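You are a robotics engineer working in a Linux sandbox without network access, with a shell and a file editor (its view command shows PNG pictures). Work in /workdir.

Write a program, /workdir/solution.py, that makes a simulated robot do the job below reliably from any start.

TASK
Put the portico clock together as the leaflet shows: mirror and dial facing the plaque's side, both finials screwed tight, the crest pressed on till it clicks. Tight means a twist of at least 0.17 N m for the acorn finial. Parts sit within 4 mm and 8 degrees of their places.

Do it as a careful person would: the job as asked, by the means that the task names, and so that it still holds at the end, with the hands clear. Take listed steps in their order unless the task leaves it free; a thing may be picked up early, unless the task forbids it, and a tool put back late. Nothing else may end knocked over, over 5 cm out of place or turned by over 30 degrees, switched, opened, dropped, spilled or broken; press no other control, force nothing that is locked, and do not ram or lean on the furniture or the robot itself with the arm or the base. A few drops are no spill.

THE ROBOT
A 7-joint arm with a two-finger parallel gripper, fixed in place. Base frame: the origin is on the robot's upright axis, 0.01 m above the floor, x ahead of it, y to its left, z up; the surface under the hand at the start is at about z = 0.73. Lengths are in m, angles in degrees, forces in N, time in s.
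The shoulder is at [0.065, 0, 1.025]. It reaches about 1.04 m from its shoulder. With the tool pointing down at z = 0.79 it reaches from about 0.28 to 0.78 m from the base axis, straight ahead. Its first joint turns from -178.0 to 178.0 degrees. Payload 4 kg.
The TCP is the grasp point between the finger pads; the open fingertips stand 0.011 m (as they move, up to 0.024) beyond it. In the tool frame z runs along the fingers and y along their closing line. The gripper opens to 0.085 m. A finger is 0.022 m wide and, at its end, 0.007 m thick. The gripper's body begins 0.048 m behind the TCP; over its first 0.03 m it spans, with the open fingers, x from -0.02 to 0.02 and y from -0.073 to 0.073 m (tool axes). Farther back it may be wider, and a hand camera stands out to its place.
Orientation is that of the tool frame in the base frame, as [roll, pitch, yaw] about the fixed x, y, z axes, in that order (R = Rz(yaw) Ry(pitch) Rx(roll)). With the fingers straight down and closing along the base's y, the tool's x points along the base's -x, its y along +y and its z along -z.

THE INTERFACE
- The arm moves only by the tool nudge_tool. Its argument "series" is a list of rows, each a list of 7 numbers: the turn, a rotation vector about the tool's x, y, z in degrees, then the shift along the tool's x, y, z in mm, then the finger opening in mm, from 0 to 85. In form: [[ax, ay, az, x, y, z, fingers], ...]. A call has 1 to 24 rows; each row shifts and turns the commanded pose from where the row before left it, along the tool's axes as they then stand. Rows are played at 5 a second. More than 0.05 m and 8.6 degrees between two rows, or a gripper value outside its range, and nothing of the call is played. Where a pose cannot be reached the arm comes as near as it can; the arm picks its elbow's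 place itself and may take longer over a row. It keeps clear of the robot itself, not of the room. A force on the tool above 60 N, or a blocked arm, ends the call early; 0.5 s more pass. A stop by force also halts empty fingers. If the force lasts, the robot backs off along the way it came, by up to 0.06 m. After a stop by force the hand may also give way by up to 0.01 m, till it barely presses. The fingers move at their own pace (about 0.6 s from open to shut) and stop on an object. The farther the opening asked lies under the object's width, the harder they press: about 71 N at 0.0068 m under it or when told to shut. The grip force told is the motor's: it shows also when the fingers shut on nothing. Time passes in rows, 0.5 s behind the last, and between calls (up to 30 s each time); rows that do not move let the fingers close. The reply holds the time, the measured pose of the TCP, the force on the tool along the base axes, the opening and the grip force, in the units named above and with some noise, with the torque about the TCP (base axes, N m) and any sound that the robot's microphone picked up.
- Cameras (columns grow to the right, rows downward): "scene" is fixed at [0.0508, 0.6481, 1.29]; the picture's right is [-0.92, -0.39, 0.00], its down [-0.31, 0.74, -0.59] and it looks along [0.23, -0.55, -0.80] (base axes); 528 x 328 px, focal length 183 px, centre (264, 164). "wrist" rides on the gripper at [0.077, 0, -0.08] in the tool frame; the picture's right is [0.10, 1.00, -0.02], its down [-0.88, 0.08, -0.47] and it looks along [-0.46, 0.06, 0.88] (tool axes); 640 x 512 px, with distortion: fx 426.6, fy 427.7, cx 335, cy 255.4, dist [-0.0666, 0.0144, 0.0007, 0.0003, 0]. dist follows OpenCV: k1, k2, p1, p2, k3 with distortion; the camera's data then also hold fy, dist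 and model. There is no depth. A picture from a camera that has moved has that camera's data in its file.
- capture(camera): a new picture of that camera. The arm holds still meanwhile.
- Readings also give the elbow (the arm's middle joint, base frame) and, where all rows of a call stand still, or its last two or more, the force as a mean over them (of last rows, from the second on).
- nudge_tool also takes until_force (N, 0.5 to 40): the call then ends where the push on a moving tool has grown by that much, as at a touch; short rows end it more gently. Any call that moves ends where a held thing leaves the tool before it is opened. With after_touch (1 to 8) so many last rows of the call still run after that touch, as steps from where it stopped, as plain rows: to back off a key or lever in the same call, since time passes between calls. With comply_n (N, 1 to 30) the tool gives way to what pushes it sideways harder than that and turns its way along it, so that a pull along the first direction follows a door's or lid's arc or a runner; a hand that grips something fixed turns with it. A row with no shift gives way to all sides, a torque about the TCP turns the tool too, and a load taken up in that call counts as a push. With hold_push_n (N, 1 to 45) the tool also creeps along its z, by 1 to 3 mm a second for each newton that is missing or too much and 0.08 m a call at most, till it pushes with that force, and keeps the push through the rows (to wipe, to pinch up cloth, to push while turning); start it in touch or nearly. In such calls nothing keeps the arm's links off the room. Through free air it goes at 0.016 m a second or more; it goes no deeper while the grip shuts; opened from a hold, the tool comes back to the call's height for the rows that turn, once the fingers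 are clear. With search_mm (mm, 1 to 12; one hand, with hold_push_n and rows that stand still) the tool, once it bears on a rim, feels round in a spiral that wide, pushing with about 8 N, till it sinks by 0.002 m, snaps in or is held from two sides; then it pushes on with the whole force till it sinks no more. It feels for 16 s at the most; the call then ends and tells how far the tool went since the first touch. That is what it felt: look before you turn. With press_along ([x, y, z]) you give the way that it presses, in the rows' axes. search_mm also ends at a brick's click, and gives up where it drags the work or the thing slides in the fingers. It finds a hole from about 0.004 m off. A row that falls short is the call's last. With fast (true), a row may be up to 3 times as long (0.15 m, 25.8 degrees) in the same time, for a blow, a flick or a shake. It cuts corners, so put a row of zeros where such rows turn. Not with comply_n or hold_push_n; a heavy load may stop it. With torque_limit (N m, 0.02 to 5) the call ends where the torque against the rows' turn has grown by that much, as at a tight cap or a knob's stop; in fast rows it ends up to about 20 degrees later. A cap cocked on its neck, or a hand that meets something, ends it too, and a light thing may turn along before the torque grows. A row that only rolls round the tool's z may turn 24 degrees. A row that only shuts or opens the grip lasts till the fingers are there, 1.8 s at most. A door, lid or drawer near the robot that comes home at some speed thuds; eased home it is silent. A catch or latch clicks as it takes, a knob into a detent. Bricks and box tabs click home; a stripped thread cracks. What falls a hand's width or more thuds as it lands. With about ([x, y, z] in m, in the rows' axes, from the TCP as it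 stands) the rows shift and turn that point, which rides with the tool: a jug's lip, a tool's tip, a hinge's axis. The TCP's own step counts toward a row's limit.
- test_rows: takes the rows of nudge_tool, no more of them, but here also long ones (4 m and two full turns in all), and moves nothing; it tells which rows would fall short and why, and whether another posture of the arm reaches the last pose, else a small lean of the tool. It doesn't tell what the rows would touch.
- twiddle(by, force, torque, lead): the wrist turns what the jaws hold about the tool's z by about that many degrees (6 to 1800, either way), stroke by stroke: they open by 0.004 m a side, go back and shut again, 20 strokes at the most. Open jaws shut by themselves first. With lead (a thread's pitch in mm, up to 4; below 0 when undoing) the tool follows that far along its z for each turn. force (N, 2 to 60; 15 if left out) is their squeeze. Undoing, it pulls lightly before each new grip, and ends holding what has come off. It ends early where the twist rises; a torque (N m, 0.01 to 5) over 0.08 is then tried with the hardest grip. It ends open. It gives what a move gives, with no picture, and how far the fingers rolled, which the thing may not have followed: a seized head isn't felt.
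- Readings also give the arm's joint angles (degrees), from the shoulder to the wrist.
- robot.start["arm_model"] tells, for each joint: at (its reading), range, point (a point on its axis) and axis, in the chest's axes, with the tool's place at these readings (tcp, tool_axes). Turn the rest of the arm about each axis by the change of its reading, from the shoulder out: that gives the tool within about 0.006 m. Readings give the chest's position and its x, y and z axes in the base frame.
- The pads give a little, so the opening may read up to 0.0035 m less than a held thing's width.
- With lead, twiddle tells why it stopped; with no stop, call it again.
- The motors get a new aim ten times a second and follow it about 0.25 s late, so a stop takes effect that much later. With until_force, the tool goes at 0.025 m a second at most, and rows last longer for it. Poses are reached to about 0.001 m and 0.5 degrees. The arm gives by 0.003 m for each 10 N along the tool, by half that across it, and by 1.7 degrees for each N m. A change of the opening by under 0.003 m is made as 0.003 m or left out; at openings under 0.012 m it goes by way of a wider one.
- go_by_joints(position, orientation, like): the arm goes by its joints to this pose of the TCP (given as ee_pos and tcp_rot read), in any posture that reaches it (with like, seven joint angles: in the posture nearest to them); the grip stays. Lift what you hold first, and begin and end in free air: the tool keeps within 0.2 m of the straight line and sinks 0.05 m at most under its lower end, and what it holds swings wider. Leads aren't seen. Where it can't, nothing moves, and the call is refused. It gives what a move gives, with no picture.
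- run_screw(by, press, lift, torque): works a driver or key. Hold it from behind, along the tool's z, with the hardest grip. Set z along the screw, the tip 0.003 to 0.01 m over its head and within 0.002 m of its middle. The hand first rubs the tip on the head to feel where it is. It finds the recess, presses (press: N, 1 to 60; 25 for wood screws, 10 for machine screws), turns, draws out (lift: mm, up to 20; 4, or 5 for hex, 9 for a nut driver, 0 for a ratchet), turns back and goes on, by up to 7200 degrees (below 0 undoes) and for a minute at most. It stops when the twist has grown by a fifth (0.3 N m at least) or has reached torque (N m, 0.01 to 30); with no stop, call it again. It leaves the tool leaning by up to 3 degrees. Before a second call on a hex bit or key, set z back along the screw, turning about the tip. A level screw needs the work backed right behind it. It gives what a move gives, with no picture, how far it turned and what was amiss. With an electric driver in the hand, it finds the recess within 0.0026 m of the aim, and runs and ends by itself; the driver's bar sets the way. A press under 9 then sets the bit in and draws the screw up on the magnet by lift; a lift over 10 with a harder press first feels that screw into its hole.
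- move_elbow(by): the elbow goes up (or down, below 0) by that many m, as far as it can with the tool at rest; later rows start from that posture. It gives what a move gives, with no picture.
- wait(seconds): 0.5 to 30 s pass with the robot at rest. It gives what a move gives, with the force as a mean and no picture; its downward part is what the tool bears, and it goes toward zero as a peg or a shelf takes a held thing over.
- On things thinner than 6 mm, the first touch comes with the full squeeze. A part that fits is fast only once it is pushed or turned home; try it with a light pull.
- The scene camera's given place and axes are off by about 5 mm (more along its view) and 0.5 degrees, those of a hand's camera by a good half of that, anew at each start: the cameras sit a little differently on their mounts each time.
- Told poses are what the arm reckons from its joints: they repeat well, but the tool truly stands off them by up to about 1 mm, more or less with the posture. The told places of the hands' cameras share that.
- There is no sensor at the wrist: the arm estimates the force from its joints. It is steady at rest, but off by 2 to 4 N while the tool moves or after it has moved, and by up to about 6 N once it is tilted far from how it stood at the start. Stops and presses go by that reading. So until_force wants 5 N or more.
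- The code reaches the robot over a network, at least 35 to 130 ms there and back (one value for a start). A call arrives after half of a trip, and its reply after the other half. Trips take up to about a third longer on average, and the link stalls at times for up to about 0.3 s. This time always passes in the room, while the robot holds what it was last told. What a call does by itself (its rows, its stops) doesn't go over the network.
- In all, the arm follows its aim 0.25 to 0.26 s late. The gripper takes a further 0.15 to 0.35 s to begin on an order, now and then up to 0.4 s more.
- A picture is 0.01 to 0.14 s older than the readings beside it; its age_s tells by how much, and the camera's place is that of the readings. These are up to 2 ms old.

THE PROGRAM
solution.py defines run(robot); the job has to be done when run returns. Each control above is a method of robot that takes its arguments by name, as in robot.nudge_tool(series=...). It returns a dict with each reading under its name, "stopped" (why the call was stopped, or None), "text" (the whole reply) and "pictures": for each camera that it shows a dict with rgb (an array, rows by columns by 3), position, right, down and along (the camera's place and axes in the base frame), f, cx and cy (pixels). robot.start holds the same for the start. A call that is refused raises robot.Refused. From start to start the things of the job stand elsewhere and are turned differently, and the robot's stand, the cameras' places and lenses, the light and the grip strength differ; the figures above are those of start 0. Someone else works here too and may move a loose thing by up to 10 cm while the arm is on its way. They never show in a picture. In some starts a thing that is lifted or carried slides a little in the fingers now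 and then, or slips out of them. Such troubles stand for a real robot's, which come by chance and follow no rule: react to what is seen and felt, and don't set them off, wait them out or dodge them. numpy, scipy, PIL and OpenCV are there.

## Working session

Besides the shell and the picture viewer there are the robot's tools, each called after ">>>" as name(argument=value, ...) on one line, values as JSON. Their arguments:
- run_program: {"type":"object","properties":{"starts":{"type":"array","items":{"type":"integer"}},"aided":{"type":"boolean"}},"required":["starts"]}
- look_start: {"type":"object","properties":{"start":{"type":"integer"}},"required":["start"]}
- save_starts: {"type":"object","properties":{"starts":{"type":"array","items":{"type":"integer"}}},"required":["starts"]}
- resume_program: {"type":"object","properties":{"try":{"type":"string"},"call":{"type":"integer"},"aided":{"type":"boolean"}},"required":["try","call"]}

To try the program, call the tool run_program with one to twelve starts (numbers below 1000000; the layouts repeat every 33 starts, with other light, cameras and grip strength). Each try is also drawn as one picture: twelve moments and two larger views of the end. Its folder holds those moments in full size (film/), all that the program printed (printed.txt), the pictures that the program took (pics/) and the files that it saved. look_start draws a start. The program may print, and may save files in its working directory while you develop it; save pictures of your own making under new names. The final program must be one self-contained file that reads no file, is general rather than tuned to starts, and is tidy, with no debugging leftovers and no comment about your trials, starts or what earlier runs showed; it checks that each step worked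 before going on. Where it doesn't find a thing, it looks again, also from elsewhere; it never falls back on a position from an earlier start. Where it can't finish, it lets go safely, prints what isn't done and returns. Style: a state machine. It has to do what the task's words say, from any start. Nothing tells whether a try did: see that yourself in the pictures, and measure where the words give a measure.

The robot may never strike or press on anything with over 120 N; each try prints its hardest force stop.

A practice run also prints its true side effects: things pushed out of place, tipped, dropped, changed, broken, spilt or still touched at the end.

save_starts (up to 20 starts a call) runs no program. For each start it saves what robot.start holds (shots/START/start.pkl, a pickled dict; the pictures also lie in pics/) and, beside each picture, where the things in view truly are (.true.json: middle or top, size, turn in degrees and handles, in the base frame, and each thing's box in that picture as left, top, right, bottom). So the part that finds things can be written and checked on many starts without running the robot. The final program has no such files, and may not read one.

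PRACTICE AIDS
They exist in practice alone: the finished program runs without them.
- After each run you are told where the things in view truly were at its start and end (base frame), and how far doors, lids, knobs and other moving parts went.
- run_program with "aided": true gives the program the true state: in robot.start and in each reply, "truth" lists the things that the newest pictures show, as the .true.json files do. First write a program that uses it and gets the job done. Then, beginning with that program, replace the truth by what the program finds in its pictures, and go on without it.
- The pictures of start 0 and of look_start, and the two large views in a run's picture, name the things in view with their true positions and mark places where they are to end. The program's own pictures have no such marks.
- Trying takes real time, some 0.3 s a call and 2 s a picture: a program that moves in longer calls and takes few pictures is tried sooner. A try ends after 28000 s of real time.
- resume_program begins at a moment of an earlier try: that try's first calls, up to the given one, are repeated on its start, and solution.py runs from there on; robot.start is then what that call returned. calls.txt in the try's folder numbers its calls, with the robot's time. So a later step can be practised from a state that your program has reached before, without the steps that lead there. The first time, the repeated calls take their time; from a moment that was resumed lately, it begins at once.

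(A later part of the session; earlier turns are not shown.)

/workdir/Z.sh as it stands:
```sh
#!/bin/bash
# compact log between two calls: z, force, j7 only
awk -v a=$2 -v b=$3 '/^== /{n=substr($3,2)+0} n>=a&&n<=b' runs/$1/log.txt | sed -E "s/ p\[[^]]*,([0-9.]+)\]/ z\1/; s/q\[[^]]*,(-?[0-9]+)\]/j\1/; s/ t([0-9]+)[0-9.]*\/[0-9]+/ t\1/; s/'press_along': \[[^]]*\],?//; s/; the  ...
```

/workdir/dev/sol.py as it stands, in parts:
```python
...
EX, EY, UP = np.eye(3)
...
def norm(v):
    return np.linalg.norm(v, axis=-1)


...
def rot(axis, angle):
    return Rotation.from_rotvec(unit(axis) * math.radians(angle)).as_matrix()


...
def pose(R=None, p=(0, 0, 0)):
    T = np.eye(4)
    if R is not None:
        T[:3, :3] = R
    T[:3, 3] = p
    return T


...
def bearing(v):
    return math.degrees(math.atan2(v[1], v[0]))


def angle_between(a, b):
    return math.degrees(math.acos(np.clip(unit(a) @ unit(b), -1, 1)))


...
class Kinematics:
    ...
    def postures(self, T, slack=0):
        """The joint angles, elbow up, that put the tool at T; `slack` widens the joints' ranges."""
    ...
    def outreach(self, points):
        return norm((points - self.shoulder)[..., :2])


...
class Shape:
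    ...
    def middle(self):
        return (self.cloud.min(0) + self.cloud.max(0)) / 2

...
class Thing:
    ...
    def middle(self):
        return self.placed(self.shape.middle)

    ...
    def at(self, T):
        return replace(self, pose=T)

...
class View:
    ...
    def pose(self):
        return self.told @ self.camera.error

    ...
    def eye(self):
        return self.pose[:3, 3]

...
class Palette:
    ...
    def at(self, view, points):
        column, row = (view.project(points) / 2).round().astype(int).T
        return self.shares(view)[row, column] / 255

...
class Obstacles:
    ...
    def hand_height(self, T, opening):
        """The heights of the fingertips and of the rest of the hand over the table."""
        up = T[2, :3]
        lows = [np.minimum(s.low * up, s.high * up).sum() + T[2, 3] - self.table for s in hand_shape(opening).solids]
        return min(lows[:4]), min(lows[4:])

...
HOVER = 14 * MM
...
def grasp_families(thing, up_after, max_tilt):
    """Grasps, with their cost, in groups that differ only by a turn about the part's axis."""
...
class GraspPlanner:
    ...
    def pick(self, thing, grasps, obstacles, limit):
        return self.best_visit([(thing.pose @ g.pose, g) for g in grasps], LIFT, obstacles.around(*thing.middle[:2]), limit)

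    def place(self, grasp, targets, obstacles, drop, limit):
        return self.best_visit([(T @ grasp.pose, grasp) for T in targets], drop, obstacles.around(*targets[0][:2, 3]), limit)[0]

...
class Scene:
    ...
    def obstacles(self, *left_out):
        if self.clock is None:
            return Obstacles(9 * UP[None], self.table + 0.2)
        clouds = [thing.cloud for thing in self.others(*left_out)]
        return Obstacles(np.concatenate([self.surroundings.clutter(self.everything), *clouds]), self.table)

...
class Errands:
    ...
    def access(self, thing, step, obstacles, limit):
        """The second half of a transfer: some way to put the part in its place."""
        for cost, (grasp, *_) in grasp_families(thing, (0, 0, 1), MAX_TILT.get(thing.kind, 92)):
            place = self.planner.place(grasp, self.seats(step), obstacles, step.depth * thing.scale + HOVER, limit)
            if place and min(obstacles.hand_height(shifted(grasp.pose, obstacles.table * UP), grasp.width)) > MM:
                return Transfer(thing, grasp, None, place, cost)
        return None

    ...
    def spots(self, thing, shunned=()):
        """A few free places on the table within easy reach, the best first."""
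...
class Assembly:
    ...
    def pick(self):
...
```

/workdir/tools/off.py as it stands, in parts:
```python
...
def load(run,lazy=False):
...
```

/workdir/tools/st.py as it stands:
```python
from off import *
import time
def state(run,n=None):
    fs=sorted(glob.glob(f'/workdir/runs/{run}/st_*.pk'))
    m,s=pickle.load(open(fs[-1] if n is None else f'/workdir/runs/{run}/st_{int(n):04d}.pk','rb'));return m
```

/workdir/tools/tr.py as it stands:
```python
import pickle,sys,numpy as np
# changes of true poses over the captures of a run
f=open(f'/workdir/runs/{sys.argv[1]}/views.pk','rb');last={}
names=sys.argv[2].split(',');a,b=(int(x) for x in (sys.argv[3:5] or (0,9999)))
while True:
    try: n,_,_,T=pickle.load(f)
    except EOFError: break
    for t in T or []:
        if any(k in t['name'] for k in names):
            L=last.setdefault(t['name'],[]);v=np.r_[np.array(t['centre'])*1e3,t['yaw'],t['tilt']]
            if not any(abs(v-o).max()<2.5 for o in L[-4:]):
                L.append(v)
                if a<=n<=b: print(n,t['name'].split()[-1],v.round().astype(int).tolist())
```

```bash
cd /workdir/tools && cat > dbg_fin.py <<'E'
from st import *
import sol
m=state(sys.argv[1],sys.argv[2]);sc=m.scene;E=m.errands;P=E.planner;K=sc.kinematics
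kind=m.todo[0].kind
for th in sc.parts:
    if th.kind!=kind: continue
    ob=sc.obstacles(th);print(th.middle.round(3),round(th.tilt),'axis',round(bearing(th.pose[:3,2])),'bearing',round(bearing(th.middle-K.shoulder)),'r',K.outreach(th.middle).round(2))
    for st in [s for s in m.todo if s.kind==kind]: print(' access',bool(E.access(th.at(np.eye(4)),st,ob,12)))
    fam=grasp_families(th,(0,0,1),92);sp=E.spots(th);print(' spots',np.round(sp,2).tolist())
    for c,gs in fam[:40]:
        g=gs[0];T=th.pose@g.pose;v,_=P.pick(th,gs,ob,12)
        T2=pose(None,sp[0])@g.pose
        pl=[P.place(g,[pose(rot(UP,t),s) for t in range(0,360,15)],ob,HOVER,12) for s in sp]
        print('  ',round(c,1),'tilts',round(angle_between(T[:3,2],-UP)),round(angle_between(T2[:3,2],-UP)),'camup',round(T[2,0],1),round(T2[2,0],1),'h',(np.array([*ob.hand_height(T,g.width),*ob.hand_height(T2,g.width)])*1e3).round(),'pick',v and round(v.cost,1),len(K.postures(T)),'place',[p and round(p.cost,1) for p in pl])
E
python3 dbg_fin.py 020_start134 320 | cut -c1-170; python3 dbg_fin.py 020_start135 701 | cut -c1-170
```

```text
[0.66 0.15 0.76] 102 axis 101 bearing 14 r 0.62
 access True
 access True
 spots [[0.28, 0.48, 0.75], [0.63, 0.21, 0.75], [0.64, -0.06, 0.75], [0.23, 0.55, 0.75]]
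   3.4 tilts 32 70 camup -0.5 0.9 h [  1.  29.   2. -12.] pick 0.3 2 place [None, None, None, None]
   3.4 tilts 32 70 camup 0.5 -0.9 h [  1.  30.   1. -56.] pick 0.3 2 place [None, None, None, None]
   3.4 tilts 27 75 camup -0.5 1.0 h [  1.  32.   1. -21.] pick 0.2 2 place [None, None, None, None]
   3.4 tilts 27 75 camup 0.5 -1.0 h [  1.  32.   1. -66.] pick 0.2 2 place [None, None, None, None]
   3.5 tilts 37 65 camup 0.6 -0.9 h [  1.  27.   1. -46.] pick 0.3 2 place [None, None, None, None]
   3.5 tilts 37 65 camup -0.6 0.9 h [ 1. 18.  1. -2.] pick 0.8 2 place [None, None, None, None]
   3.5 tilts 22 80 camup -0.4 1.0 h [  1.  34.   1. -31.] pick 0.2 2 place [None, None, None, None]
   3.5 tilts 22 80 camup 0.4 -1.0 h [  1.  34.   1. -76.] pick 0.2 2 place [None, None, None, None]
   3.6 tilts 27 75 camup -0.5 1.0 h [  1.  32.   4. -19.] pick 0.2 2 place [None, None, None, None]
   3.6 tilts 27 75 camup 0.5 -1.0 h [  1.  32.   4. -64.] pick 0.2 2 place [None, None, None, None]
   3.7 tilts 22 80 camup -0.4 1.0 h [  1.  34.   4. -28.] pick 0.2 2 place [None, None, None, None]
   3.7 tilts 22 80 camup 0.4 -1.0 h [  1.  34.   4. -74.] pick 0.2 2 place [None, None, None, None]
   3.7 tilts 32 70 camup -0.5 0.9 h [ 1. 29.  4. -9.] pick 0.3 2 place [None, None, None, None]
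   3.7 tilts 32 70 camup 0.5 -0.9 h [  1.  30.   4. -54.] pick 0.3 2 place [None, None, None, None]
   3.7 tilts 17 85 camup -0.3 1.0 h [  1.  36.   1. -40.] pick 0.2 2 place [None, None, None, None]
   3.7 tilts 17 85 camup 0.3 -1.0 h [  1.  36.   1. -85.] pick 0.2 2 place [None, None, None, None]
   3.8 tilts 42 60 camup -0.7 0.9 h [1. 6. 2. 8.] pick None 2 place [np.float64(0.5), np.float64(1.9), np.float64(0.5), np.float64(0.5)]
   3.8 tilts 42 60 camup 0.7 -0.9 h [  1.  24.   2. -35.] pick 0.4 2 place [None, None, None, None]
   3.8 tilts 17 85 camup -0.3 1.0 h [  1.  36.   4. -37.] pick 0.2 2 place [None, None, None, None]
   3.8 tilts 17 85 camup 0.3 -1.0 h [  1.  36.   4. -83.] pick 0.2 2 place [None, None, None, None]
   3.8 tilts 77 25 camup -1.0 0.4 h [  1. -70.   1.  33.] pick None 0 place [np.float64(0.1), np.float64(0.2), np.float64(0.1), np.float64(0.1)]
   3.8 tilts 77 25 camup 1.0 -0.4 h [  1. -25.   1.  33.] pick None 0 place [np.float64(0.0), np.float64(0.2), np.float64(0.1), np.float64(0.1)]
   3.9 tilts 72 30 camup -1.0 0.5 h [  1. -60.   1.  31.] pick None 0 place [np.float64(0.2), np.float64(0.2), np.float64(0.2), np.float64(0.2)]
   3.9 tilts 72 30 camup 1.0 -0.5 h [  1. -15.   1.  31.] pick None 0 place [np.float64(0.1), np.float64(0.2), np.float64(0.2), np.float64(0.2)]
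   3.9 tilts 12 90 camup -0.2 1.0 h [  1.  38.   1. -48.] pick 0.1 2 place [None, None, None, None]
   3.9 tilts 12 90 camup 0.2 -1.0 h [  1.  38.   1. -94.] pick 0.1 2 place [None, None, None, None]
   3.9 tilts 67 35 camup -0.9 0.6 h [  1. -50.   2.  28.] pick None 2 place [np.float64(0.2), np.float64(0.3), np.float64(0.2), np.float64(0.2)]
   3.9 tilts 67 35 camup 0.9 -0.6 h [ 1. -6.  1. 23.] pick None 2 place [np.float64(0.2), np.float64(0.3), np.float64(0.2), np.float64(0.2)]
   4.0 tilts 12 90 camup -0.2 1.0 h [  1.  38.   4. -46.] pick 0.1 2 place [None, None, None, None]
   4.0 tilts 12 90 camup 0.2 -1.0 h [  1.  38.   4. -91.] pick 0.1 2 place [None, None, None, None]
   4.0 tilts 62 40 camup -0.9 0.6 h [  1. -39.   1.  26.] pick None 2 place [np.float64(0.2), np.float64(0.4), np.float64(0.3), np.float64(0.3)]
   4.0 tilts 62 40 camup 0.9 -0.6 h [ 1.  4.  1. 11.] pick None 2 place [np.float64(0.2), np.float64(0.4), np.float64(0.3), np.float64(0.3)]
   4.1 tilts 47 55 camup -0.7 0.8 h [ 1. -5.  1. 16.] pick None 2 place [np.float64(0.4), np.float64(1.7), np.float64(0.5), np.float64(0.5)]
   4.1 tilts 47 55 camup 0.7 -0.8 h [  1.  21.   1. -23.] pick None 2 place [None, None, None, None]
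   4.2 tilts 52 50 camup -0.8 0.8 h [  1. -17.   1.  20.] pick None 2 place [np.float64(0.3), np.float64(1.2), np.float64(0.4), np.float64(0.4)]
   4.2 tilts 52 50 camup 0.8 -0.8 h [  1.  18.   1. -12.] pick None 2 place [None, None, None, None]
   4.2 tilts 37 65 camup 0.6 -0.9 h [  1.  27.   4. -43.] pick 0.3 2 place [None, None, None, None]
   4.2 tilts 37 65 camup -0.6 0.9 h [ 1. 18.  4.  0.] pick 1.3 2 place [None, None, None, None]
   4.3 tilts 57 45 camup -0.8 0.7 h [  1. -28.   1.  23.] pick None 2 place [np.float64(0.3), np.float64(0.6), np.float64(0.3), np.float64(0.3)]
   4.3 tilts 57 45 camup 0.8 -0.7 h [ 1. 14.  1. -0.] pick None 2 place [None, None, None, None]
[0.6  0.51 0.76] 102 axis -108 bearing 43 r 0.74
 access True
 access True
 spots [[0.28, 0.48, 0.75], [0.23, 0.55, 0.75], [0.36, 0.46, 0.75], [0.16, 0.59, 0.75]]
   3.4 tilts 32 70 camup -0.5 0.9 h [  1.  29.   2. -12.] pick None 2 place [None, None, None, None]
   3.4 tilts 32 70 camup 0.5 -0.9 h [  1.  30.   1. -56.] pick None 2 place [None, None, None, None]
   3.4 tilts 27 75 camup -0.5 1.0 h [  1.  32.   1. -21.] pick None 2 place [None, None, None, None]
   3.4 tilts 27 75 camup 0.5 -1.0 h [  1.  32.   1. -66.] pick None 2 place [None, None, None, None]
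   3.5 tilts 37 65 camup 0.6 -0.9 h [  1.  27.   1. -46.] pick None 2 place [None, None, None, None]
   3.5 tilts 37 65 camup -0.6 0.9 h [ 1. 18.  1. -2.] pick None 2 place [None, None, None, None]
   3.5 tilts 22 80 camup -0.4 1.0 h [  1.  34.   1. -31.] pick None 2 place [None, None, None, None]
   3.5 tilts 22 80 camup 0.4 -1.0 h [  1.  34.   1. -76.] pick None 2 place [None, None, None, None]
   3.6 tilts 27 75 camup -0.5 1.0 h [  1.  32.   4. -19.] pick None 2 place [None, None, None, None]
   3.6 tilts 27 75 camup 0.5 -1.0 h [  1.  32.   4. -64.] pick None 2 place [None, None, None, None]
   3.7 tilts 22 80 camup -0.4 1.0 h [  1.  34.   4. -28.] pick None 2 place [None, None, None, None]
   3.7 tilts 22 80 camup 0.4 -1.0 h [  1.  34.   4. -74.] pick None 2 place [None, None, None, None]
   3.7 tilts 32 70 camup -0.5 0.9 h [ 1. 29.  4. -9.] pick None 2 place [None, None, None, None]
   3.7 tilts 32 70 camup 0.5 -0.9 h [  1.  30.   4. -54.] pick None 2 place [None, None, None, None]
   3.7 tilts 17 85 camup -0.3 1.0 h [  1.  36.   1. -40.] pick None 2 place [None, None, None, None]
   3.7 tilts 17 85 camup 0.3 -1.0 h [  1.  36.   1. -85.] pick None 2 place [None, None, None, None]
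   3.8 tilts 42 60 camup -0.7 0.9 h [1. 6. 2. 8.] pick None 2 place [np.float64(0.5), np.float64(0.5), np.float64(0.5), np.float64(0.6)]
   3.8 tilts 42 60 camup 0.7 -0.9 h [  1.  24.   2. -35.] pick None 2 place [None, None, None, None]
   3.8 tilts 17 85 camup -0.3 1.0 h [  1.  36.   4. -37.] pick None 2 place [None, None, None, None]
   3.8 tilts 17 85 camup 0.3 -1.0 h [  1.  36.   4. -83.] pick None 2 place [None, None, None, None]
   3.8 tilts 77 25 camup -1.0 0.4 h [  1. -70.   1.  33.] pick None 2 place [np.float64(0.1), np.float64(0.1), np.float64(0.1), np.float64(0.2)]
   3.8 tilts 77 25 camup 1.0 -0.4 h [  1. -25.   1.  33.] pick None 2 place [np.float64(0.0), np.float64(0.1), np.float64(0.1), np.float64(0.2)]
   3.9 tilts 72 30 camup -1.0 0.5 h [  1. -60.   1.  31.] pick None 2 place [np.float64(0.2), np.float64(0.2), np.float64(0.1), np.float64(0.2)]
   3.9 tilts 72 30 camup 1.0 -0.5 h [  1. -15.   1.  31.] pick None 2 place [np.float64(0.1), np.float64(0.2), np.float64(0.1), np.float64(0.2)]
   3.9 tilts 12 90 camup -0.2 1.0 h [  1.  38.   1. -48.] pick None 1 place [None, None, None, None]
   3.9 tilts 12 90 camup 0.2 -1.0 h [  1.  38.   1. -94.] pick 0.2 1 place [None, None, None, None]
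   3.9 tilts 67 35 camup -0.9 0.6 h [  1. -50.   2.  28.] pick None 2 place [np.float64(0.2), np.float64(0.2), np.float64(0.2), np.float64(0.3)]
   3.9 tilts 67 35 camup 0.9 -0.6 h [ 1. -6.  1. 23.] pick None 2 place [np.float64(0.2), np.float64(0.2), np.float64(0.2), np.float64(0.3)]
   4.0 tilts 12 90 camup -0.2 1.0 h [  1.  38.   4. -46.] pick None 1 place [None, None, None, None]
   4.0 tilts 12 90 camup 0.2 -1.0 h [  1.  38.   4. -91.] pick 0.3 1 place [None, None, None, None]
   4.0 tilts 62 40 camup -0.9 0.6 h [  1. -39.   1.  26.] pick None 2 place [np.float64(0.2), np.float64(0.3), np.float64(0.3), np.float64(0.3)]
   4.0 tilts 62 40 camup 0.9 -0.6 h [ 1.  4.  1. 11.] pick None 2 place [np.float64(0.2), np.float64(0.3), np.float64(0.3), np.float64(0.3)]
   4.1 tilts 47 55 camup -0.7 0.8 h [ 1. -5.  1. 16.] pick None 2 place [np.float64(0.4), np.float64(0.5), np.float64(0.4), np.float64(0.5)]
   4.1 tilts 47 55 camup 0.7 -0.8 h [  1.  21.   1. -23.] pick None 2 place [None, None, None, None]
   4.2 tilts 52 50 camup -0.8 0.8 h [  1. -17.   1.  20.] pick None 2 place [np.float64(0.3), np.float64(0.4), np.float64(0.4), np.float64(0.4)]
   4.2 tilts 52 50 camup 0.8 -0.8 h [  1.  18.   1. -12.] pick None 2 place [None, None, None, None]
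   4.2 tilts 37 65 camup 0.6 -0.9 h [  1.  27.   4. -43.] pick None 2 place [None, None, None, None]
   4.2 tilts 37 65 camup -0.6 0.9 h [ 1. 18.  4.  0.] pick None 2 place [None, None, None, None]
   4.3 tilts 57 45 camup -0.8 0.7 h [  1. -28.   1.  23.] pick None 2 place [np.float64(0.3), np.float64(0.3), np.float64(0.3), np.float64(0.4)]
   4.3 tilts 57 45 camup 0.8 -0.7 h [ 1. 14.  1. -0.] pick None 2 place [None, None, None, None]
[0.48 0.25 0.76] 102 axis 70 bearing 31 r 0.49
 access True
 spots [[0.49, 0.17, 0.75], [0.57, 0.17, 0.75], [0.04, 0.53, 0.75], [0.1, 0.47, 0.75]]
   3.4 tilts 27 75 camup -0.5 1.0 h [  1.  32.   1. -21.] pick 0.1 2 place [None, None, None, None]
   3.4 tilts 27 75 camup 0.5 -1.0 h [  1.  32.   1. -66.] pick 0.4 2 place [None, None, None, None]
   3.4 tilts 32 70 camup -0.5 0.9 h [  1.  29.   1. -12.] pick 0.1 2 place [None, None, None, None]
   3.4 tilts 32 70 camup 0.5 -0.9 h [  1.  30.   1. -56.] pick 0.5 2 place [None, None, None, None]
   3.5 tilts 22 80 camup -0.4 1.0 h [  1.  34.   2. -31.] pick 0.1 2 place [None, None, None, None]
   3.5 tilts 22 80 camup 0.4 -1.0 h [  1.  34.   2. -76.] pick 0.4 2 place [None, None, None, None]
   3.6 tilts 37 65 camup 0.6 -0.9 h [  1.  27.   2. -46.] pick 0.5 2 place [None, None, None, None]
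   3.6 tilts 37 65 camup -0.6 0.9 h [ 1. 18.  2. -2.] pick 0.4 2 place [None, None, None, None]
   3.6 tilts 27 75 camup -0.5 1.0 h [  1.  32.   4. -19.] pick 0.1 2 place [None, None, None, None]
   3.6 tilts 27 75 camup 0.5 -1.0 h [  1.  32.   4. -64.] pick 0.4 2 place [None, None, None, None]
   3.7 tilts 22 80 camup -0.4 1.0 h [  1.  34.   4. -28.] pick 0.1 2 place [None, None, None, None]
   3.7 tilts 22 80 camup 0.4 -1.0 h [  1.  34.   4. -74.] pick 0.4 2 place [None, None, None, None]
   3.7 tilts 17 85 camup -0.3 1.0 h [  1.  36.   2. -40.] pick 0.1 1 place [None, None, None, None]
   3.7 tilts 17 85 camup 0.3 -1.0 h [  1.  36.   2. -85.] pick 0.3 1 place [None, None, None, None]
   3.8 tilts 32 70 camup -0.5 0.9 h [ 1. 29.  4. -9.] pick 0.1 2 place [None, None, None, None]
   3.8 tilts 32 70 camup 0.5 -0.9 h [  1.  30.   4. -54.] pick 0.5 2 place [None, None, None, None]
   3.8 tilts 17 85 camup -0.3 1.0 h [  1.  36.   4. -37.] pick 0.1 1 place [None, None, None, None]
   3.8 tilts 17 85 camup 0.3 -1.0 h [  1.  36.   4. -83.] pick 0.3 1 place [None, None, None, None]
   3.8 tilts 77 25 camup -1.0 0.4 h [  1. -70.   1.  33.] pick None 0 place [np.float64(0.1), np.float64(0.1), np.float64(0.1), np.float64(0.2)]
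   3.8 tilts 77 25 camup 1.0 -0.4 h [  1. -25.   1.  33.] pick None 0 place [np.float64(0.0), np.float64(0.0), np.float64(0.0), np.float64(0.0)]
   3.9 tilts 12 90 camup -0.2 1.0 h [  1.  38.   1. -48.] pick 0.1 1 place [None, None, None, None]
   3.9 tilts 12 90 camup 0.2 -1.0 h [  1.  38.   1. -94.] pick 0.1 1 place [None, None, None, None]
   3.9 tilts 72 30 camup -1.0 0.5 h [  1. -60.   1.  31.] pick None 0 place [np.float64(0.2), np.float64(0.2), np.float64(0.1), np.float64(0.2)]
   3.9 tilts 72 30 camup 1.0 -0.5 h [  1. -15.   1.  31.] pick None 0 place [np.float64(0.0), np.float64(0.3), np.float64(0.1), np.float64(0.0)]
   3.9 tilts 42 60 camup -0.7 0.9 h [1. 6. 1. 8.] pick None 2 place [np.float64(1.4), np.float64(1.4), np.float64(0.4), np.float64(0.4)]
   3.9 tilts 42 60 camup 0.7 -0.9 h [  1.  24.   1. -35.] pick 0.9 2 place [None, None, None, None]
   4.0 tilts 12 90 camup -0.2 1.0 h [  1.  38.   4. -46.] pick 0.1 1 place [None, None, None, None]
   4.0 tilts 12 90 camup 0.2 -1.0 h [  1.  38.   4. -91.] pick 0.1 1 place [None, None, None, None]
   4.0 tilts 67 35 camup -0.9 0.6 h [  1. -50.   1.  28.] pick None 0 place [np.float64(0.2), np.float64(0.2), np.float64(0.2), np.float64(0.2)]
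   4.0 tilts 67 35 camup 0.9 -0.6 h [ 1. -6.  2. 23.] pick None 0 place [np.float64(0.1), np.float64(0.5), np.float64(0.2), np.float64(0.1)]
   4.3 tilts 57 45 camup -0.8 0.7 h [  1. -28.   2.  23.] pick None 0 place [np.float64(0.3), np.float64(0.4), np.float64(0.3), np.float64(0.2)]
   4.3 tilts 57 45 camup 0.8 -0.7 h [ 1. 14.  2. -0.] pick None 0 place [None, None, None, None]
   4.3 tilts 62 40 camup 0.9 -0.6 h [ 1.  4.  1. 11.] pick None 0 place [np.float64(0.3), np.float64(0.5), np.float64(0.3), np.float64(0.2)]
   4.3 tilts 62 40 camup -0.9 0.6 h [  1. -39.   1.  26.] pick None 0 place [np.float64(0.2), np.float64(0.3), np.float64(0.2), np.float64(0.2)]
   4.4 tilts 47 55 camup 0.7 -0.8 h [  1.  21.   2. -23.] pick None 2 place [None, None, None, None]
   4.4 tilts 47 55 camup -0.7 0.8 h [ 1. -5.  1. 16.] pick None 2 place [np.float64(0.4), np.float64(0.6), np.float64(0.4), np.float64(0.3)]
   4.5 tilts 37 65 camup 0.6 -0.9 h [  1.  27.   4. -43.] pick 0.5 2 place [None, None, None, None]
   4.5 tilts 37 65 camup -0.6 0.9 h [ 1. 18.  4.  0.] pick 0.3 2 place [None, None, None, None]
   4.5 tilts 77 25 camup -1.0 0.4 h [  1. -70.   4.  35.] pick None 0 place [np.float64(0.1), np.float64(0.1), np.float64(0.1), np.float64(0.2)]
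   4.5 tilts 77 25 camup 1.0 -0.4 h [  1. -25.   4.  35.] pick None 0 place [np.float64(0.0), np.float64(0.0), np.float64(0.0), np.float64(0.0)]
```

```bash
cd /workdir
./Z.sh 020_start132 100 125 150 | grep -v 'nudge[0-9]*  t'; ./Z.sh 020_start144 83 101 150| grep -v 'nudge[0-9]*  t'
```

```text
== CHOOSE @101
PLAN mirror ('mirror', True, 0, 6, [0.1, 0.0, 0.0, 0.0, 0.0])
== PICK @101
standoff [0.7 0.8 0. ] 0.68
  #104 nudge9 {uf: 10} t236 z0.8638 F[-2.4,-1.1,1.4] M-0.03 w20.0/0 j-91 
  #105 nudge4 {uf: 8} t237 z0.8562 F[-1.0,2.0,-0.4] M0.01 w20.0/0 j-91 
load planar [-0.4 -0.4 -0. ] 0.34
grip 6.1 6.0 51.3 [0.1,-0.9,0.1,-0.2,0.1,-0.1] 0.4
   truth mirror [0.6, 0.3, -0.8] tilt 0.2 1 yaw 150.3 150.0 
== LIFT @107
  #108 nudge7 {uf: 20} t241 z0.8869 F[-1.1,-2.7,-1.1] M-0.2 w6.0/51 j-92 
== CARRY @108
  #110 go_by  t247 z0.9013 F[-1.9,-2.4,-0.5] M-0.17 w6.0/52 j-130 
slip -3.1 0.26 | [0.0,-4.1,-2.7,-3.0,-0.3,0.0] 0.55 was 0.4
   truth mirror [-0.1, -4.0, -0.3] tilt 3.0 0 yaw 96.7 97.0 
clock 0.56 [-0.8,-0.0,0.0,0.0,0.0,-0.3]
   truth plinth [0.5, -0.7, -0.4] tilt 0.0 0 yaw 96.2 97.0 
== INSERT @111
  #112 nudge2 {uf: 8} t248 z0.8994 F[1.1,-1.6,1.9] M-0.26 w6.0/52 j-130 
  #113 nudge3 {uf: 8} t249 z0.8941 F[-0.8,-1.1,0.4] M-0.26 w6.0/52 j-129 
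  #114 nudge10 {uf: 6} t252 z0.8893 F[-1.4,-0.9,0.2] M-0.17 w6.0/52 j-129 stopped in row 10: the force on the tool changed by as much as was asked; th
BLOCKED at -1.3 aside 0.7
  #115 nudge2 {push: 8,'search_mm': 4} t267 z0.8775 F[-2.37,-1.63,7.46] M0.0 w6.0/52 j-128 the tool went since the first touch: [0.0012,-0.0031,-0.011
found at [5.2,-1.0,12.8,0.1,0.9,-0.7]
TROUBLE INSERT the mirror didn't find its rod or socket
== RECOVER @115
== LIFT @116
  #117 nudge7 {uf: 20} t269 z0.908 F[0.3,-1.3,-0.5] M-0.28 w6.0/51 j-128 
== CARRY @117
slip 0.3 0.46 | [0.0,1.2,-2.6,-0.2,-0.0,0.0] 0.45 was 0.55
   truth mirror [-0.1, -4.9, -0.1] tilt 0.2 3 yaw 96.4 96.0 
clock 0.63 [0.7,-1.1,0.0,0.0,0.0,0.9]
   truth plinth [-0.5, -0.9, -0.4] tilt 0.0 0 yaw 97.1 97.0 
== INSERT @119
  #120 nudge4 {uf: 8} t272 z0.8987 F[0.6,-2.4,1.6] M-0.08 w6.0/52 j-128 
  #121 nudge3 {uf: 8} t273 z0.8946 F[-1.6,-2.8,1.5] M-0.2 w6.0/52 j-128 
  #122 nudge11 {uf: 6} t276 z0.8893 F[-1.7,-2.7,1.4] M-0.3 w6.0/51 j-128 stopped in row 11: the force on the tool changed by as much as was asked; the
BLOCKED at -1.3 aside 1.3
  #123 nudge2 {push: 8,'search_mm': 4} t294 z0.878 F[-2.41,-1.93,8.17] M-0.44 w6.0/51 j-127 the tool went since the first touch: [0.002,-0.0042,-0.011
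found at [4.9,-1.3,12.3,0.5,0.4,-0.5]
  #124 nudge9 {uf: 6} t296 z0.8779 F[-1.3,-1.5,2.0] M-0.48 w6.0/52 j-127 stopped in row 6: the force on the tool changed by as much as was asked; the 
seated at 2.5
== RELEASE @124
== LIFT @88
  #89 nudge7 {uf: 20} t189 z0.8927 F[0.4,-1.5,-1.4] M-0.06 w6.0/61 j-121 
== CARRY @89
slip 0.2 0.61 | [1.7,-1.9,1.0,-2.4,-2.3,0.0] 0.73 was 0.53
   truth mirror [1.3, -2.4, 0.7] tilt 3.4 0 yaw -45.4 -45.0 
clock 0.65 [-0.0,-0.3,0.0,0.0,0.0,0.0]
   truth plinth [0.0, -0.5, 0.5] tilt 0.0 0 yaw -45.5 -45.0 
== INSERT @93
  #94 nudge4 {uf: 8} t201 z0.9011 F[0.3,-0.7,0.2] M0.15 w6.0/62 j74 
  #95 nudge3 {uf: 8} t203 z0.8966 F[-0.1,-0.6,1.8] M0.03 w6.0/62 j74 
  #96 nudge10 {uf: 6} t205 z0.892 F[1.4,0.1,0.7] M0.09 w6.0/61 j74 stopped in row 10: the force on the tool changed by as much as was asked; the comma
BLOCKED at -0.9 aside 0.1
  #97 nudge2 {push: 8,'search_mm': 4} t218 z0.8803 F[-0.03,-1.54,7.55] M0.1 w6.0/61 j72 the tool went since the first touch: [0.0012,-0.0022,-0.0112] 
found at [-3.9,-0.6,12.4,-0.3,-1.6,0.1]
TROUBLE INSERT the mirror didn't find its rod or socket
== RECOVER @97
== LIFT @98
  #99 nudge7 {uf: 20} t221 z0.9104 F[-0.7,-0.2,-0.7] M-0.29 w6.0/62 j73 
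== CARRY @99
slip 3.4 0.71 | [-0.4,0.4,-1.5,0.1,0.1,-0.0] 0.78 was 0.73
   truth mirror [1.6, -2.2, 4.0] tilt 0.2 4 yaw -45.6 -46.0 
clock 0.67 [-0.2,0.3,0.0,0.0,0.0,-0.0]
   truth plinth [0.1, -0.1, 0.5] tilt 0.0 0 yaw -45.5 -45.0 
```

```bash
cd /workdir && cat > tools/slipstat.py <<'E'
import re,sys,glob,numpy as np
for f in sorted(sum((glob.glob(f'/workdir/runs/{a}*/log.txt') for a in sys.argv[1:]),[])):
    L=open(f).read().split('\n');g=None
    for i,l in enumerate(L):
        if l.startswith('== '): at=l.split()[2]
        if l.startswith('grip') and 'truth' in L[i+1]: g=L[i+1]
        if l.startswith('slip') and 'truth' in L[i+1] and g:
            e=lambda s:np.array(eval(re.search(r'\[.*?\]',s)[0]))
            t=lambda s:re.search(r'tilt \S+ \S+',s)[0][5:]
            if abs(e(L[i+1])).max()>1.6 or abs(float(l.split()[1]))>1.5:
                print(f.split('/')[3][-3:],at,g.split()[1],'grip',e(g),'now',e(L[i+1]),t(L[i+1]),'|',l[5:])
E
python3 tools/slipstat.py 020 015 | grep -v "0 | \[0.0,0.0,0.0" | cut -c1-150 | head -70
```

```text
134 @143 urn grip [-1.1 -0.7 -0.4] now [ 0.5 -1.  -1.7] 0.2 2 | -0.1 0.51 | [-0.0,0.2,-0.3,0.0,0.6,-0.0] 0.53 was 0.54
134 @442 finial grip [-0.3 -0.4 -1. ] now [-0.8 -0.2 -1.7] 6.8 9 | 0.2 0.38 | [-1.2,-0.6,-0.5,3.7,-6.7,0.0] 0.58 was 0.66
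142 @503 finial grip [ 1.3 -1.5  0.2] now [ 2.6 -1.3  0.9] 0.4 5 | -0.3 0.42 | [0.4,-0.6,1.3,-0.2,-0.7,-0.0] 0.54 was 0.65
146 @91 mirror grip [ 1.8  0.2 -0.9] now [ 0.8 -0.2 -1.1] 0.2 0 | -2.5 0.65 | [0.7,-0.9,-3.4,-0.5,-0.4,-0.0] 0.68 was 0.6
146 @167 base grip [ 0.9 -1.6 -0.9] now [ 1.3 -2.   0.2] 0.2 0 | -0.0 0.67 | [-0.3,0.5,-0.1,-0.0,-0.0,0.0] 0.67 was 0.67
146 @252 column grip [ 1.5  0.  -0.6] now [ 1.3  0.4 -1.1] 1.0 1 | -2.8 0.52 | [0.0,-1.0,-3.6,-0.8,0.1,-0.0] 0.69 was 0.67
146 @278 capital grip [ 1.   1.2 -0.5] now [ 2.1 -0.1 -0.8] 0.1 0 | 0.0 0.77 | [-0.3,-0.1,-0.4,-0.1,0.1,0.0] 0.79 was 0.82
146 @429 finial grip [ 0.7  2.  -0.2] now [-0.2 -0.6 -2.1] 0.1 0 | -0.2 0.57 | [-0.1,0.1,0.1,-1.2,3.1,-0.0] 0.6 was 0.58
146 @516 crest grip [ 2.2  0.2 -0.3] now [ 2.  -0.2  0.1] 82.9 84 | -0.0 0.62 | [0.3,0.1,-0.8,0.1,-0.3,-0.0] 0.64 was 0.7
132 @108 mirror grip [ 0.6  0.3 -0.8] now [-0.1 -4.  -0.3] 3.0 0 | -3.1 0.26 | [0.0,-4.1,-2.7,-3.0,-0.3,0.0] 0.55 was 0.4
132 @117 mirror grip [ 0.6  0.3 -0.8] now [-0.1 -4.9 -0.1] 0.2 3 | 0.3 0.46 | [0.0,1.2,-2.6,-0.2,-0.0,0.0] 0.45 was 0.55
133 @91 mirror grip [0.  0.2 0.3] now [-2.8  1.9 14.4] 1.9 1 | -1.0 0.5 | [-2.8,2.1,8.4,-0.9,-1.6,0.0] 0.61 was 0.59
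133 @104 mirror grip [0.  0.2 0.3] now [-3.4  2.7 16.3] 0.5 1 | 1.7 0.53 | [1.9,-1.3,-2.5,-1.2,-2.2,0.0] 0.59 was 0.61
133 @120 mirror grip [0.  0.2 0.3] now [ 1.9 -1.4 -0.3] 0.1 1 | -8.1 0.65 | [-1.4,0.7,-8.2,0.4,0.6,0.0] 0.72 was 0.63
133 @302 bridge grip [ 0.9 -0.1  0.1] now [-0.3 -0.6 -0.2] 0.2 0 | -2.6 0.65 | [0.4,-0.1,-3.1,-0.1,-0.1,0.0] 0.73 was 0.65
133 @324 finial grip [-1.6 -0.2 -0.8] now [ 2.   0.5 -2. ] 1.6 2 | 1.3 0.57 | [1.0,-0.6,-1.2,0.7,1.4,0.0] 0.67 was 0.74
133 @422 finial grip [ 0.4 -0.6 -1.5] now [ 0.  -0.6 -2.2] 9.8 10 | 0.5 0.42 | [-1.4,-0.6,-0.3,5.2,-8.6,-0.1] 0.53 was 0.7
133 @426 finial grip [ 0.4 -0.6 -1.5] now [-1.5 -0.7 -2.7] 9.6 9 | 1.4 0.42 | [-1.7,-1.1,-1.5,4.7,-8.0,-0.0] 0.57 was 0.53
133 @478 finial grip [ 0.3 -0.4 -1.6] now [ 0.1 -0.4 -2.5] 0.3 0 | -0.2 0.57 | [-0.2,-0.1,-0.5,0.0,-0.1,0.0] 0.58 was 0.61
134 @129 mirror grip [-0.3  0.1 -1. ] now [-0.1 -0.6 -6.2] 0.7 0 | -0.3 0.44 | [-0.8,-1.6,-5.8,0.5,-0.5,-0.0] 0.62 was 0.57
135 @331 finial grip [ 0.7 -1.3  1.6] now [-1.8 -1.   0.9] 0.3 1 | 0.1 0.56 | [0.1,0.1,-0.0,0.1,-0.3,-0.0] 0.56 was 0.72
142 @89 mirror grip [ 1.6 -0.4  0.4] now [ 0.7 -1.7 -1.9] 1.4 0 | -0.5 0.57 | [0.5,-0.7,-2.1,-1.3,-0.7,0.0] 0.75 was 0.67
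144 @89 mirror grip [ 0.5 -0.1 -0.6] now [ 1.3 -2.4  0.7] 3.4 0 | 0.2 0.61 | [1.7,-1.9,1.0,-2.4,-2.3,0.0] 0.73 was 0.53
144 @99 mirror grip [ 0.5 -0.1 -0.6] now [ 1.6 -2.2  4. ] 0.2 4 | 3.4 0.71 | [-0.4,0.4,-1.5,0.1,0.1,-0.0] 0.78 was 0.73
144 @133 base grip [ 3.1 -1.3  0.8] now [-2.6  1.6  0.8] 0.1 0 | -0.0 0.71 | [0.2,-0.2,-0.1,0.1,0.1,0.0] 0.73 was 0.74
144 @167 base grip [ 1.9 -3.9  1. ] now [ 3.  -3.1  1.6] 0.1 0 | -0.0 0.67 | [-0.9,1.0,-0.3,0.1,0.1,-0.0] 0.67 was 0.69
144 @269 capital grip [ 0.4 -1.1  1.2] now [0.7 0.5 1.8] 0.2 0 | -0.0 0.74 | [-0.2,-0.2,-0.4,-0.1,0.1,-0.0] 0.75 was 0.81
144 @338 finial grip [-2.1  0.1  1.5] now [-0.8 -1.3  1.9] 0.5 1 | -0.2 0.53 | [0.2,0.7,-2.2,-0.5,0.0,-0.0] 0.6 was 0.68
144 @422 finial grip [-2.2  0.4  1.5] now [ 0.1 -1.1  2.4] 0.3 0 | -0.2 0.55 | [-0.2,0.7,-2.3,-0.4,-0.1,-0.0] 0.59 was 0.69
146 @143 base grip [ 1.9 -1.7  0. ] now [ 1.9 -1.4  0.4] 0.2 0 | -0.0 0.67 | [-0.3,0.4,-0.1,-0.0,-0.0,-0.0] 0.67 was 0.68
146 @261 bridge grip [ 1.4 -0.3 -0.9] now [ 1.6 -0.5 -0.6] 0.7 0 | -8.0 0.49 | [0.7,-1.0,-7.7,-0.4,-0.3,0.0] 0.79 was 0.72
146 @283 finial grip [ 1.  -0.   0.6] now [ 1.1 -0.3 -0.4] 0.6 0 | -6.4 0.36 | [2.2,-0.8,-13.5,-0.1,-0.6,0.0] 0.67 was 0.69
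146 @485 finial grip [ 0.6 -1.5 -2.6] now [-0.2 -0.6 -2.1] 0.4 8 | -2.2 0.33 | [0.2,0.5,-1.2,0.6,-0.3,-0.0] 0.34 was 0.63
146 @489 finial grip [ 0.6 -1.5 -2.6] now [-0.3 -0.2 -2.1] 0.2 8 | -0.2 0.35 | [0.0,0.1,0.1,0.5,-0.2,-0.0] 0.35 was 0.33
```

```bash
cd /workdir && cat > tools/pickstat.py <<'E'
import re,sys,glob,numpy as np,collections
D=collections.defaultdict(list)
vec=lambda s:np.array([float(x) for x in re.split('[ ,]+',re.search(r'\[(.*?)\]',s)[1].strip())])
for f in sorted(sum((glob.glob(f'/workdir/runs/{a}*/log.txt') for a in sys.argv[1:]),[])):
    L=open(f).read().split('\n');loc=None
    for i,l in enumerate(L[:-1]):
        if l.startswith('== '): st=l.split()[1]
        if st=='CHOOSE' and l.startswith('   truth'): loc=vec(l)
        if l.startswith('PLAN') and '[' in l: tilt=vec(l)[1]
        if l.startswith('standoff'): so=vec(l)
        if l.startswith('load planar'): lp=vec(l)
        if l.startswith('grip') and 'truth' in L[i+1] and loc is not None: g=vec(L[i+1]);k=L[i+1].split()[1];fresh=1
        if l.startswith('slip') and 'truth' in L[i+1] and fresh:
            fresh=0;n=vec(L[i+1]);h=lambda v:np.hypot(*v[:2])
            D[k,tilt>15].append([h(loc),h(loc+so),np.linalg.norm(lp),h(g),h(n),loc[2],n[2]])
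print('rms: locate standoff |planar| grip hover zloc zhover')
for k,v in sorted(D.items()): v=np.array(v);print(k,len(v),np.sqrt((v**2).mean(0)).round(1),'max',v.max(0)[:5].round(1))
E
python3 tools/pickstat.py 020 015; grep -A0 -E "^(standoff|load planar|   truth base)" runs/020_start144/log.txt | sed -n 5,14p
```

```text
rms: locate standoff |planar| grip hover zloc zhover
('base', np.False_) 2 [1.  1.5 0.9 0.7 0.8 0.7 0.4] max [1.4 2.1 1.  0.8 1. ]
('base', np.True_) 22 [0.9 1.3 1.3 2.1 1.7 0.7 0.8] max [2.1 3.1 3.9 4.3 4.3]
('bridge', np.False_) 12 [1.1 1.  0.7 1.  1.  0.7 0.7] max [1.9 1.6 1.4 1.9 1.7]
('capital', np.False_) 20 [0.9 0.9 0.5 0.9 0.9 0.7 0.7] max [1.3 1.9 1.  1.6 2.1]
('capital', np.True_) 2 [1.  0.7 0.4 0.8 0.8 0.7 1.1] max [1.1 0.8 0.4 0.8 1.1]
('column', np.False_) 21 [0.9 0.9 0.5 0.7 0.8 0.5 0.7] max [1.6 1.7 1.  1.5 1.4]
('column', np.True_) 1 [2.1 1.3 0.7 0.9 1.4 0.  0.4] max [2.1 1.3 0.7 0.9 1.4]
('crest', np.True_) 2 [1.8 1.7 0.6 1.9 1.6 0.4 0.5] max [2.  2.2 0.7 2.2 2. ]
('drum', np.False_) 3 [1.1 1.3 0.6 0.9 1.2 0.6 0.5] max [1.4 1.6 0.8 1.2 1.3]
('finial', np.False_) 25 [1.1 0.9 0.5 0.9 0.8 1.  1.1] max [2.3 1.6 1.  1.8 1.5]
('finial', np.True_) 17 [50.8 50.8  0.8  1.5  1.4 37.4  1.3] max [209.3 209.3   1.2   2.2   2.9]
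('mirror', np.False_) 11 [1.4 0.9 0.5 1.1 2.  0.9 4.8] max [3.1 1.7 1.  1.8 4. ]
('urn', np.False_) 12 [0.9 1.1 0.5 0.8 0.7 0.5 0.9] max [1.8 2.1 0.7 1.3 1.1]
standoff [-0.1  0.4  0. ] 0.8
--
load planar [-0.2 -0.3 -0. ] 0.63
--
   truth base [0.4, -0.5, 0.8] tilt 0.0 0 yaw -0.1 -51.0 
--
standoff [ 1.6 -0.6  0. ] 0.8
--
load planar [ 0.5 -0.1 -0.5] 0.58
--
```

```bash
cd /workdir && ./Z.sh 020_start144 490 550 130 | grep -v 'nudge[0-9]*  t\|^==\|go_by'; ./Z.sh 020_start135 120 150 130 | grep -v 'nudge[0-9]*  t\|^==\|go_by\|uf'; ./Z.sh 020_start135 292 312 130 | grep -v 'nudge[0-9]*  t\|^==\|go_by\|uf'; python3 tools/tr.py 020_start144 crest | head; cat tools/pics.py
```

```text
clock 0.6 [-0.1,-0.3,-0.0,0.0,0.0,-0.5]
glimpse [0.5,-0.5,0.0,0.0,0.0,1.0] 0.51
   truth drum [-0.4, -0.7, -1.5] tilt 0.0 0 yaw -46.0 -45.0 
PLAN crest ('crest', True, 0, 23, [0.8, 0.0, 0.0, 0.0, 0.3])
   truth crest [4.8, -4.7, -4.9] tilt 0.0 83 yaw -38.4 58.0 
PLAN crest ('crest', True, 0, 23, [0.8, 0.0, 0.0, 0.0, 0.3])
standoff [0.5 0.6 0. ] 0.36
  #501 nudge9 {uf: 10} t1510 z0.7872 F[-0.7,-0.1,3.4] M0.07 w37.2/0 j-4 
  #502 nudge5 {uf: 8} t1511 z0.7775 F[0.4,-0.4,2.2] M0.14 w37.2/0 j-4 
load planar [ 1.   0.8 -0. ] 0.18
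grip 23.3 33.6 63.0 [0.3,0.5,0.9,0.2,-0.0,-0.1] 0.22
   truth crest [6.7, -1.0, -4.6] tilt 0.2 83 yaw -38.2 58.0 
TROUBLE PICK the fingers didn't close on the crest as planned
  #507 nudge11 {uf: 15} t1518 z0.8778 F[-1.1,-0.6,-0.8] M-0.05 w37.6/0 j-4 
PLAN crest ('crest', True, 0, 23, [0.8, 0.0, 0.0, 0.0, 0.3])
   truth crest [6.6, -4.2, -4.9] tilt 0.0 83 yaw -39.7 58.0 
PLAN crest ('crest', True, 0, 23, [0.8, 0.0, 0.0, 0.0, 0.3])
standoff [-0.  -0.2  0. ] 0.3
  #521 nudge9 {uf: 10} t1549 z0.7928 F[-2.4,0.9,9.2] M-0.02 w38.0/1 j7 
  #522 nudge8 {uf: 8} t1551 z0.7747 F[-0.2,-0.9,6.0] M0.12 w37.6/1 j7 
TROUBLE PICK the fingers met something on their way to the crest
  #525 nudge11 {uf: 15} t1557 z0.8717 F[-1.0,0.9,0.3] M-0.07 w37.6/0 j7 
PLAN crest ('crest', True, 0, 23, [0.8, 0.0, 0.0, 0.0, 0.3])
PLAN crest ('crest', True, 83, 23, [3.7, 48.0, 35.0, 0.7, 0.6])
   truth crest [-0.1, -1.2, 0.4] tilt 83.0 91 yaw -14.3 164.0 
PLAN crest ('crest', True, 83, 23, [4.0, 43.0, 40.0, 0.7, 0.9])
standoff [-0.7 -3.8  0. ] 0.52
TROUBLE PICK the crest isn't where it was seen
  #540 nudge11 {uf: 15} t1590 z0.8502 F[0.7,-0.1,-2.3] M0.11 w37.6/0 j-48 
PLAN crest ('crest', True, 83, 23, [4.0, 43.0, 40.0, 0.7, 0.9])
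   truth crest [-0.2, -1.3, 0.4] tilt 83.0 91 yaw -14.7 164.0 
PLAN crest ('crest', True, 83, 23, [4.0, 43.0, 40.0, 0.7, 0.9])
standoff [-0.8 -3.9  0. ] 0.49
TROUBLE PICK the crest isn't where it was seen
  #551 nudge11 {uf: 15} t1617 z0.8503 F[-0.7,-0.1,-1.0] M-0.04 w37.6/0 j-46 
clock 0.62 [0.5,-0.1,0.0,0.0,0.0,0.0]
glimpse [0.8,-1.4,0.0,-0.0,-0.0,8.8] 0.84
   truth base [-0.2, -0.2, 0.0] tilt 0.0 0 yaw -147.0 38.0 
PLAN base ('base', True, 0, 33, [5.2, 40.0, 40.0, 0.2, 2.2])
   truth base [-0.9, -1.3, 1.4] tilt 0.0 0 yaw -4.8 -132.0 
PLAN base ('base', True, 0, 33, [5.2, 40.0, 40.0, 0.2, 2.2])
standoff [-0.3  1.7  0. ] 0.76
load planar [ 1.3  1.5 -1.1] 0.08
grip 32.7 20.3 0.1 [0.4,-0.3,-0.1,0.4,-0.1,0.3] 0.08
   truth base [-52.2, 52.5, 1.0] tilt 0.1 0 yaw -14.6 -133.0 
TROUBLE PICK the fingers didn't close on the base as planned
PLAN base ('base', True, 0, 33, [5.2, 40.0, 40.0, 0.2, 2.2])
PLAN base ('base', True, 0, 33, [5.1, 40.0, 40.0, 0.2, 2.2])
   truth base [-1.5, -1.9, 1.4] tilt 0.0 0 yaw 18.6 -133.0 
PLAN base ('base', True, 0, 33, [5.1, 40.0, 40.0, 0.2, 2.2])
standoff [0.5 2.4 0. ] 0.81
load planar [-0.7 -1.2  0.6] 0.17
grip 32.7 20.3 0.1 [-0.5,-0.1,-1.1,-0.2,0.2,-0.1] 0.27
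   truth base [-3.9, 12.8, 1.3] tilt 0.2 0 yaw 12.1 -113.0 
TROUBLE PICK the fingers didn't close on the base as planned
clock 0.53 [0.4,-0.1,0.0,0.0,0.0,-0.0]
glimpse [0.8,0.0,0.0,0.0,0.0,-0.1] 0.65
   truth bridge [0.1, -0.1, 0.4] tilt 0.0 0 yaw -131.7 -132.0 
PLAN finial ('finial', False, 102, 22, [5.0, 42.0, 60.0, 0.5, 0.5])
   truth finial [-1.1, -0.6, 0.9] tilt 102.0 102 yaw 55.7 -35.0 
PLAN finial ('finial', False, 102, 22, [5.0, 42.0, 60.0, 0.5, 0.5])
standoff [ 3.1 -2.5  0. ] 0.5
TROUBLE PICK the finial isn't where it was seen
PLAN finial ('finial', False, 102, 22, [5.0, 42.0, 60.0, 0.5, 0.5])
   truth finial [-0.9, -0.8, 0.9] tilt 102.0 102 yaw 54.3 -35.0 
PLAN finial ('finial', False, 102, 22, [5.0, 42.0, 60.0, 0.5, 0.5])
standoff [ 1.4 -0.5  0. ] 0.65
load planar [-2.4  0.1  2.2] 0.57
grip 21.8 16.4 30.5 [-2.0,-0.9,-2.3,0.2,-0.0,-0.1] 0.73
   truth finial [1.1, -1.6, 0.7] tilt 101.9 102 yaw 54.7 -52.0 
TROUBLE PICK the fingers didn't close on the finial as planned
3 crest [633, 322, 763, 58, 83]
504 crest [633, 318, 763, 58, 83]
527 crest [569, 269, 747, 164, 91]
612 crest [379, 367, 1041, 33, 8]
624 crest [379, 366, 1019, 34, 0]
"""pics.py RUN call call ... : montage of the captures at those calls"""
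from off import *
r=sys.argv[1];d=f'/workdir/runs/{r}'
calls=[int(m[1]) for l in open(d+'/log.txt') if (m:=re.match(r'  #(\d+) capture',l))]
fs=sorted(glob.glob(d+'/pics/*_wrist.png'),key=lambda f:int(os.path.basename(f).split('_')[0]))[-len(calls):]
sel=[min(range(len(calls)),key=lambda i:abs(calls[i]-int(a)-.1)) for a in sys.argv[2:]]
mont([fs[i] for i in sel],'/workdir/view/a.png',min(len(sel),3),.6 if len(sel)>2 else .9,[calls[i] for i in sel])
```

```bash
cd /workdir/tools && python3 pics.py 020_start144 495 497 500 535 539 550; cd ..; python3 - <<'E'
import json,glob
for s in range(40):
    T={}
    for f in glob.glob(f'/workdir/shots/{s}/pics/*.true.json'):
        d=json.load(open(f))
        for t in (d if isinstance(d,list) else d['things']): T.setdefault(t['name'],t)
    tab=T['round column base']['centre'][2]-.008
    print(s,[(k.split()[-1],round((T[k]['centre'][2]-tab)*1e3),T[k]['tilt']) for k in('pine cone crest','blue urn') if k in T and (round((T[k]['centre'][2]-tab)*1e3) not in(9,10,11,12,26,27,28,29,30))],end=';')
E
```

```text
0 [];1 [];2 [];3 [('crest', 25, 83)];4 [];5 [];6 [];7 [];8 [];9 [];10 [];11 [];12 [];13 [];14 [];15 [];16 [];17 [('urn', 15, 99)];18 [];19 [];20 [];21 [];22 [];23 [];24 [];25 [];26 [];27 [];28 [];29 [];30 [];31 [];32 [];33 [];34 [];35 [];36 [('crest', 25, 83)];37 [];38 [];39 [];
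```

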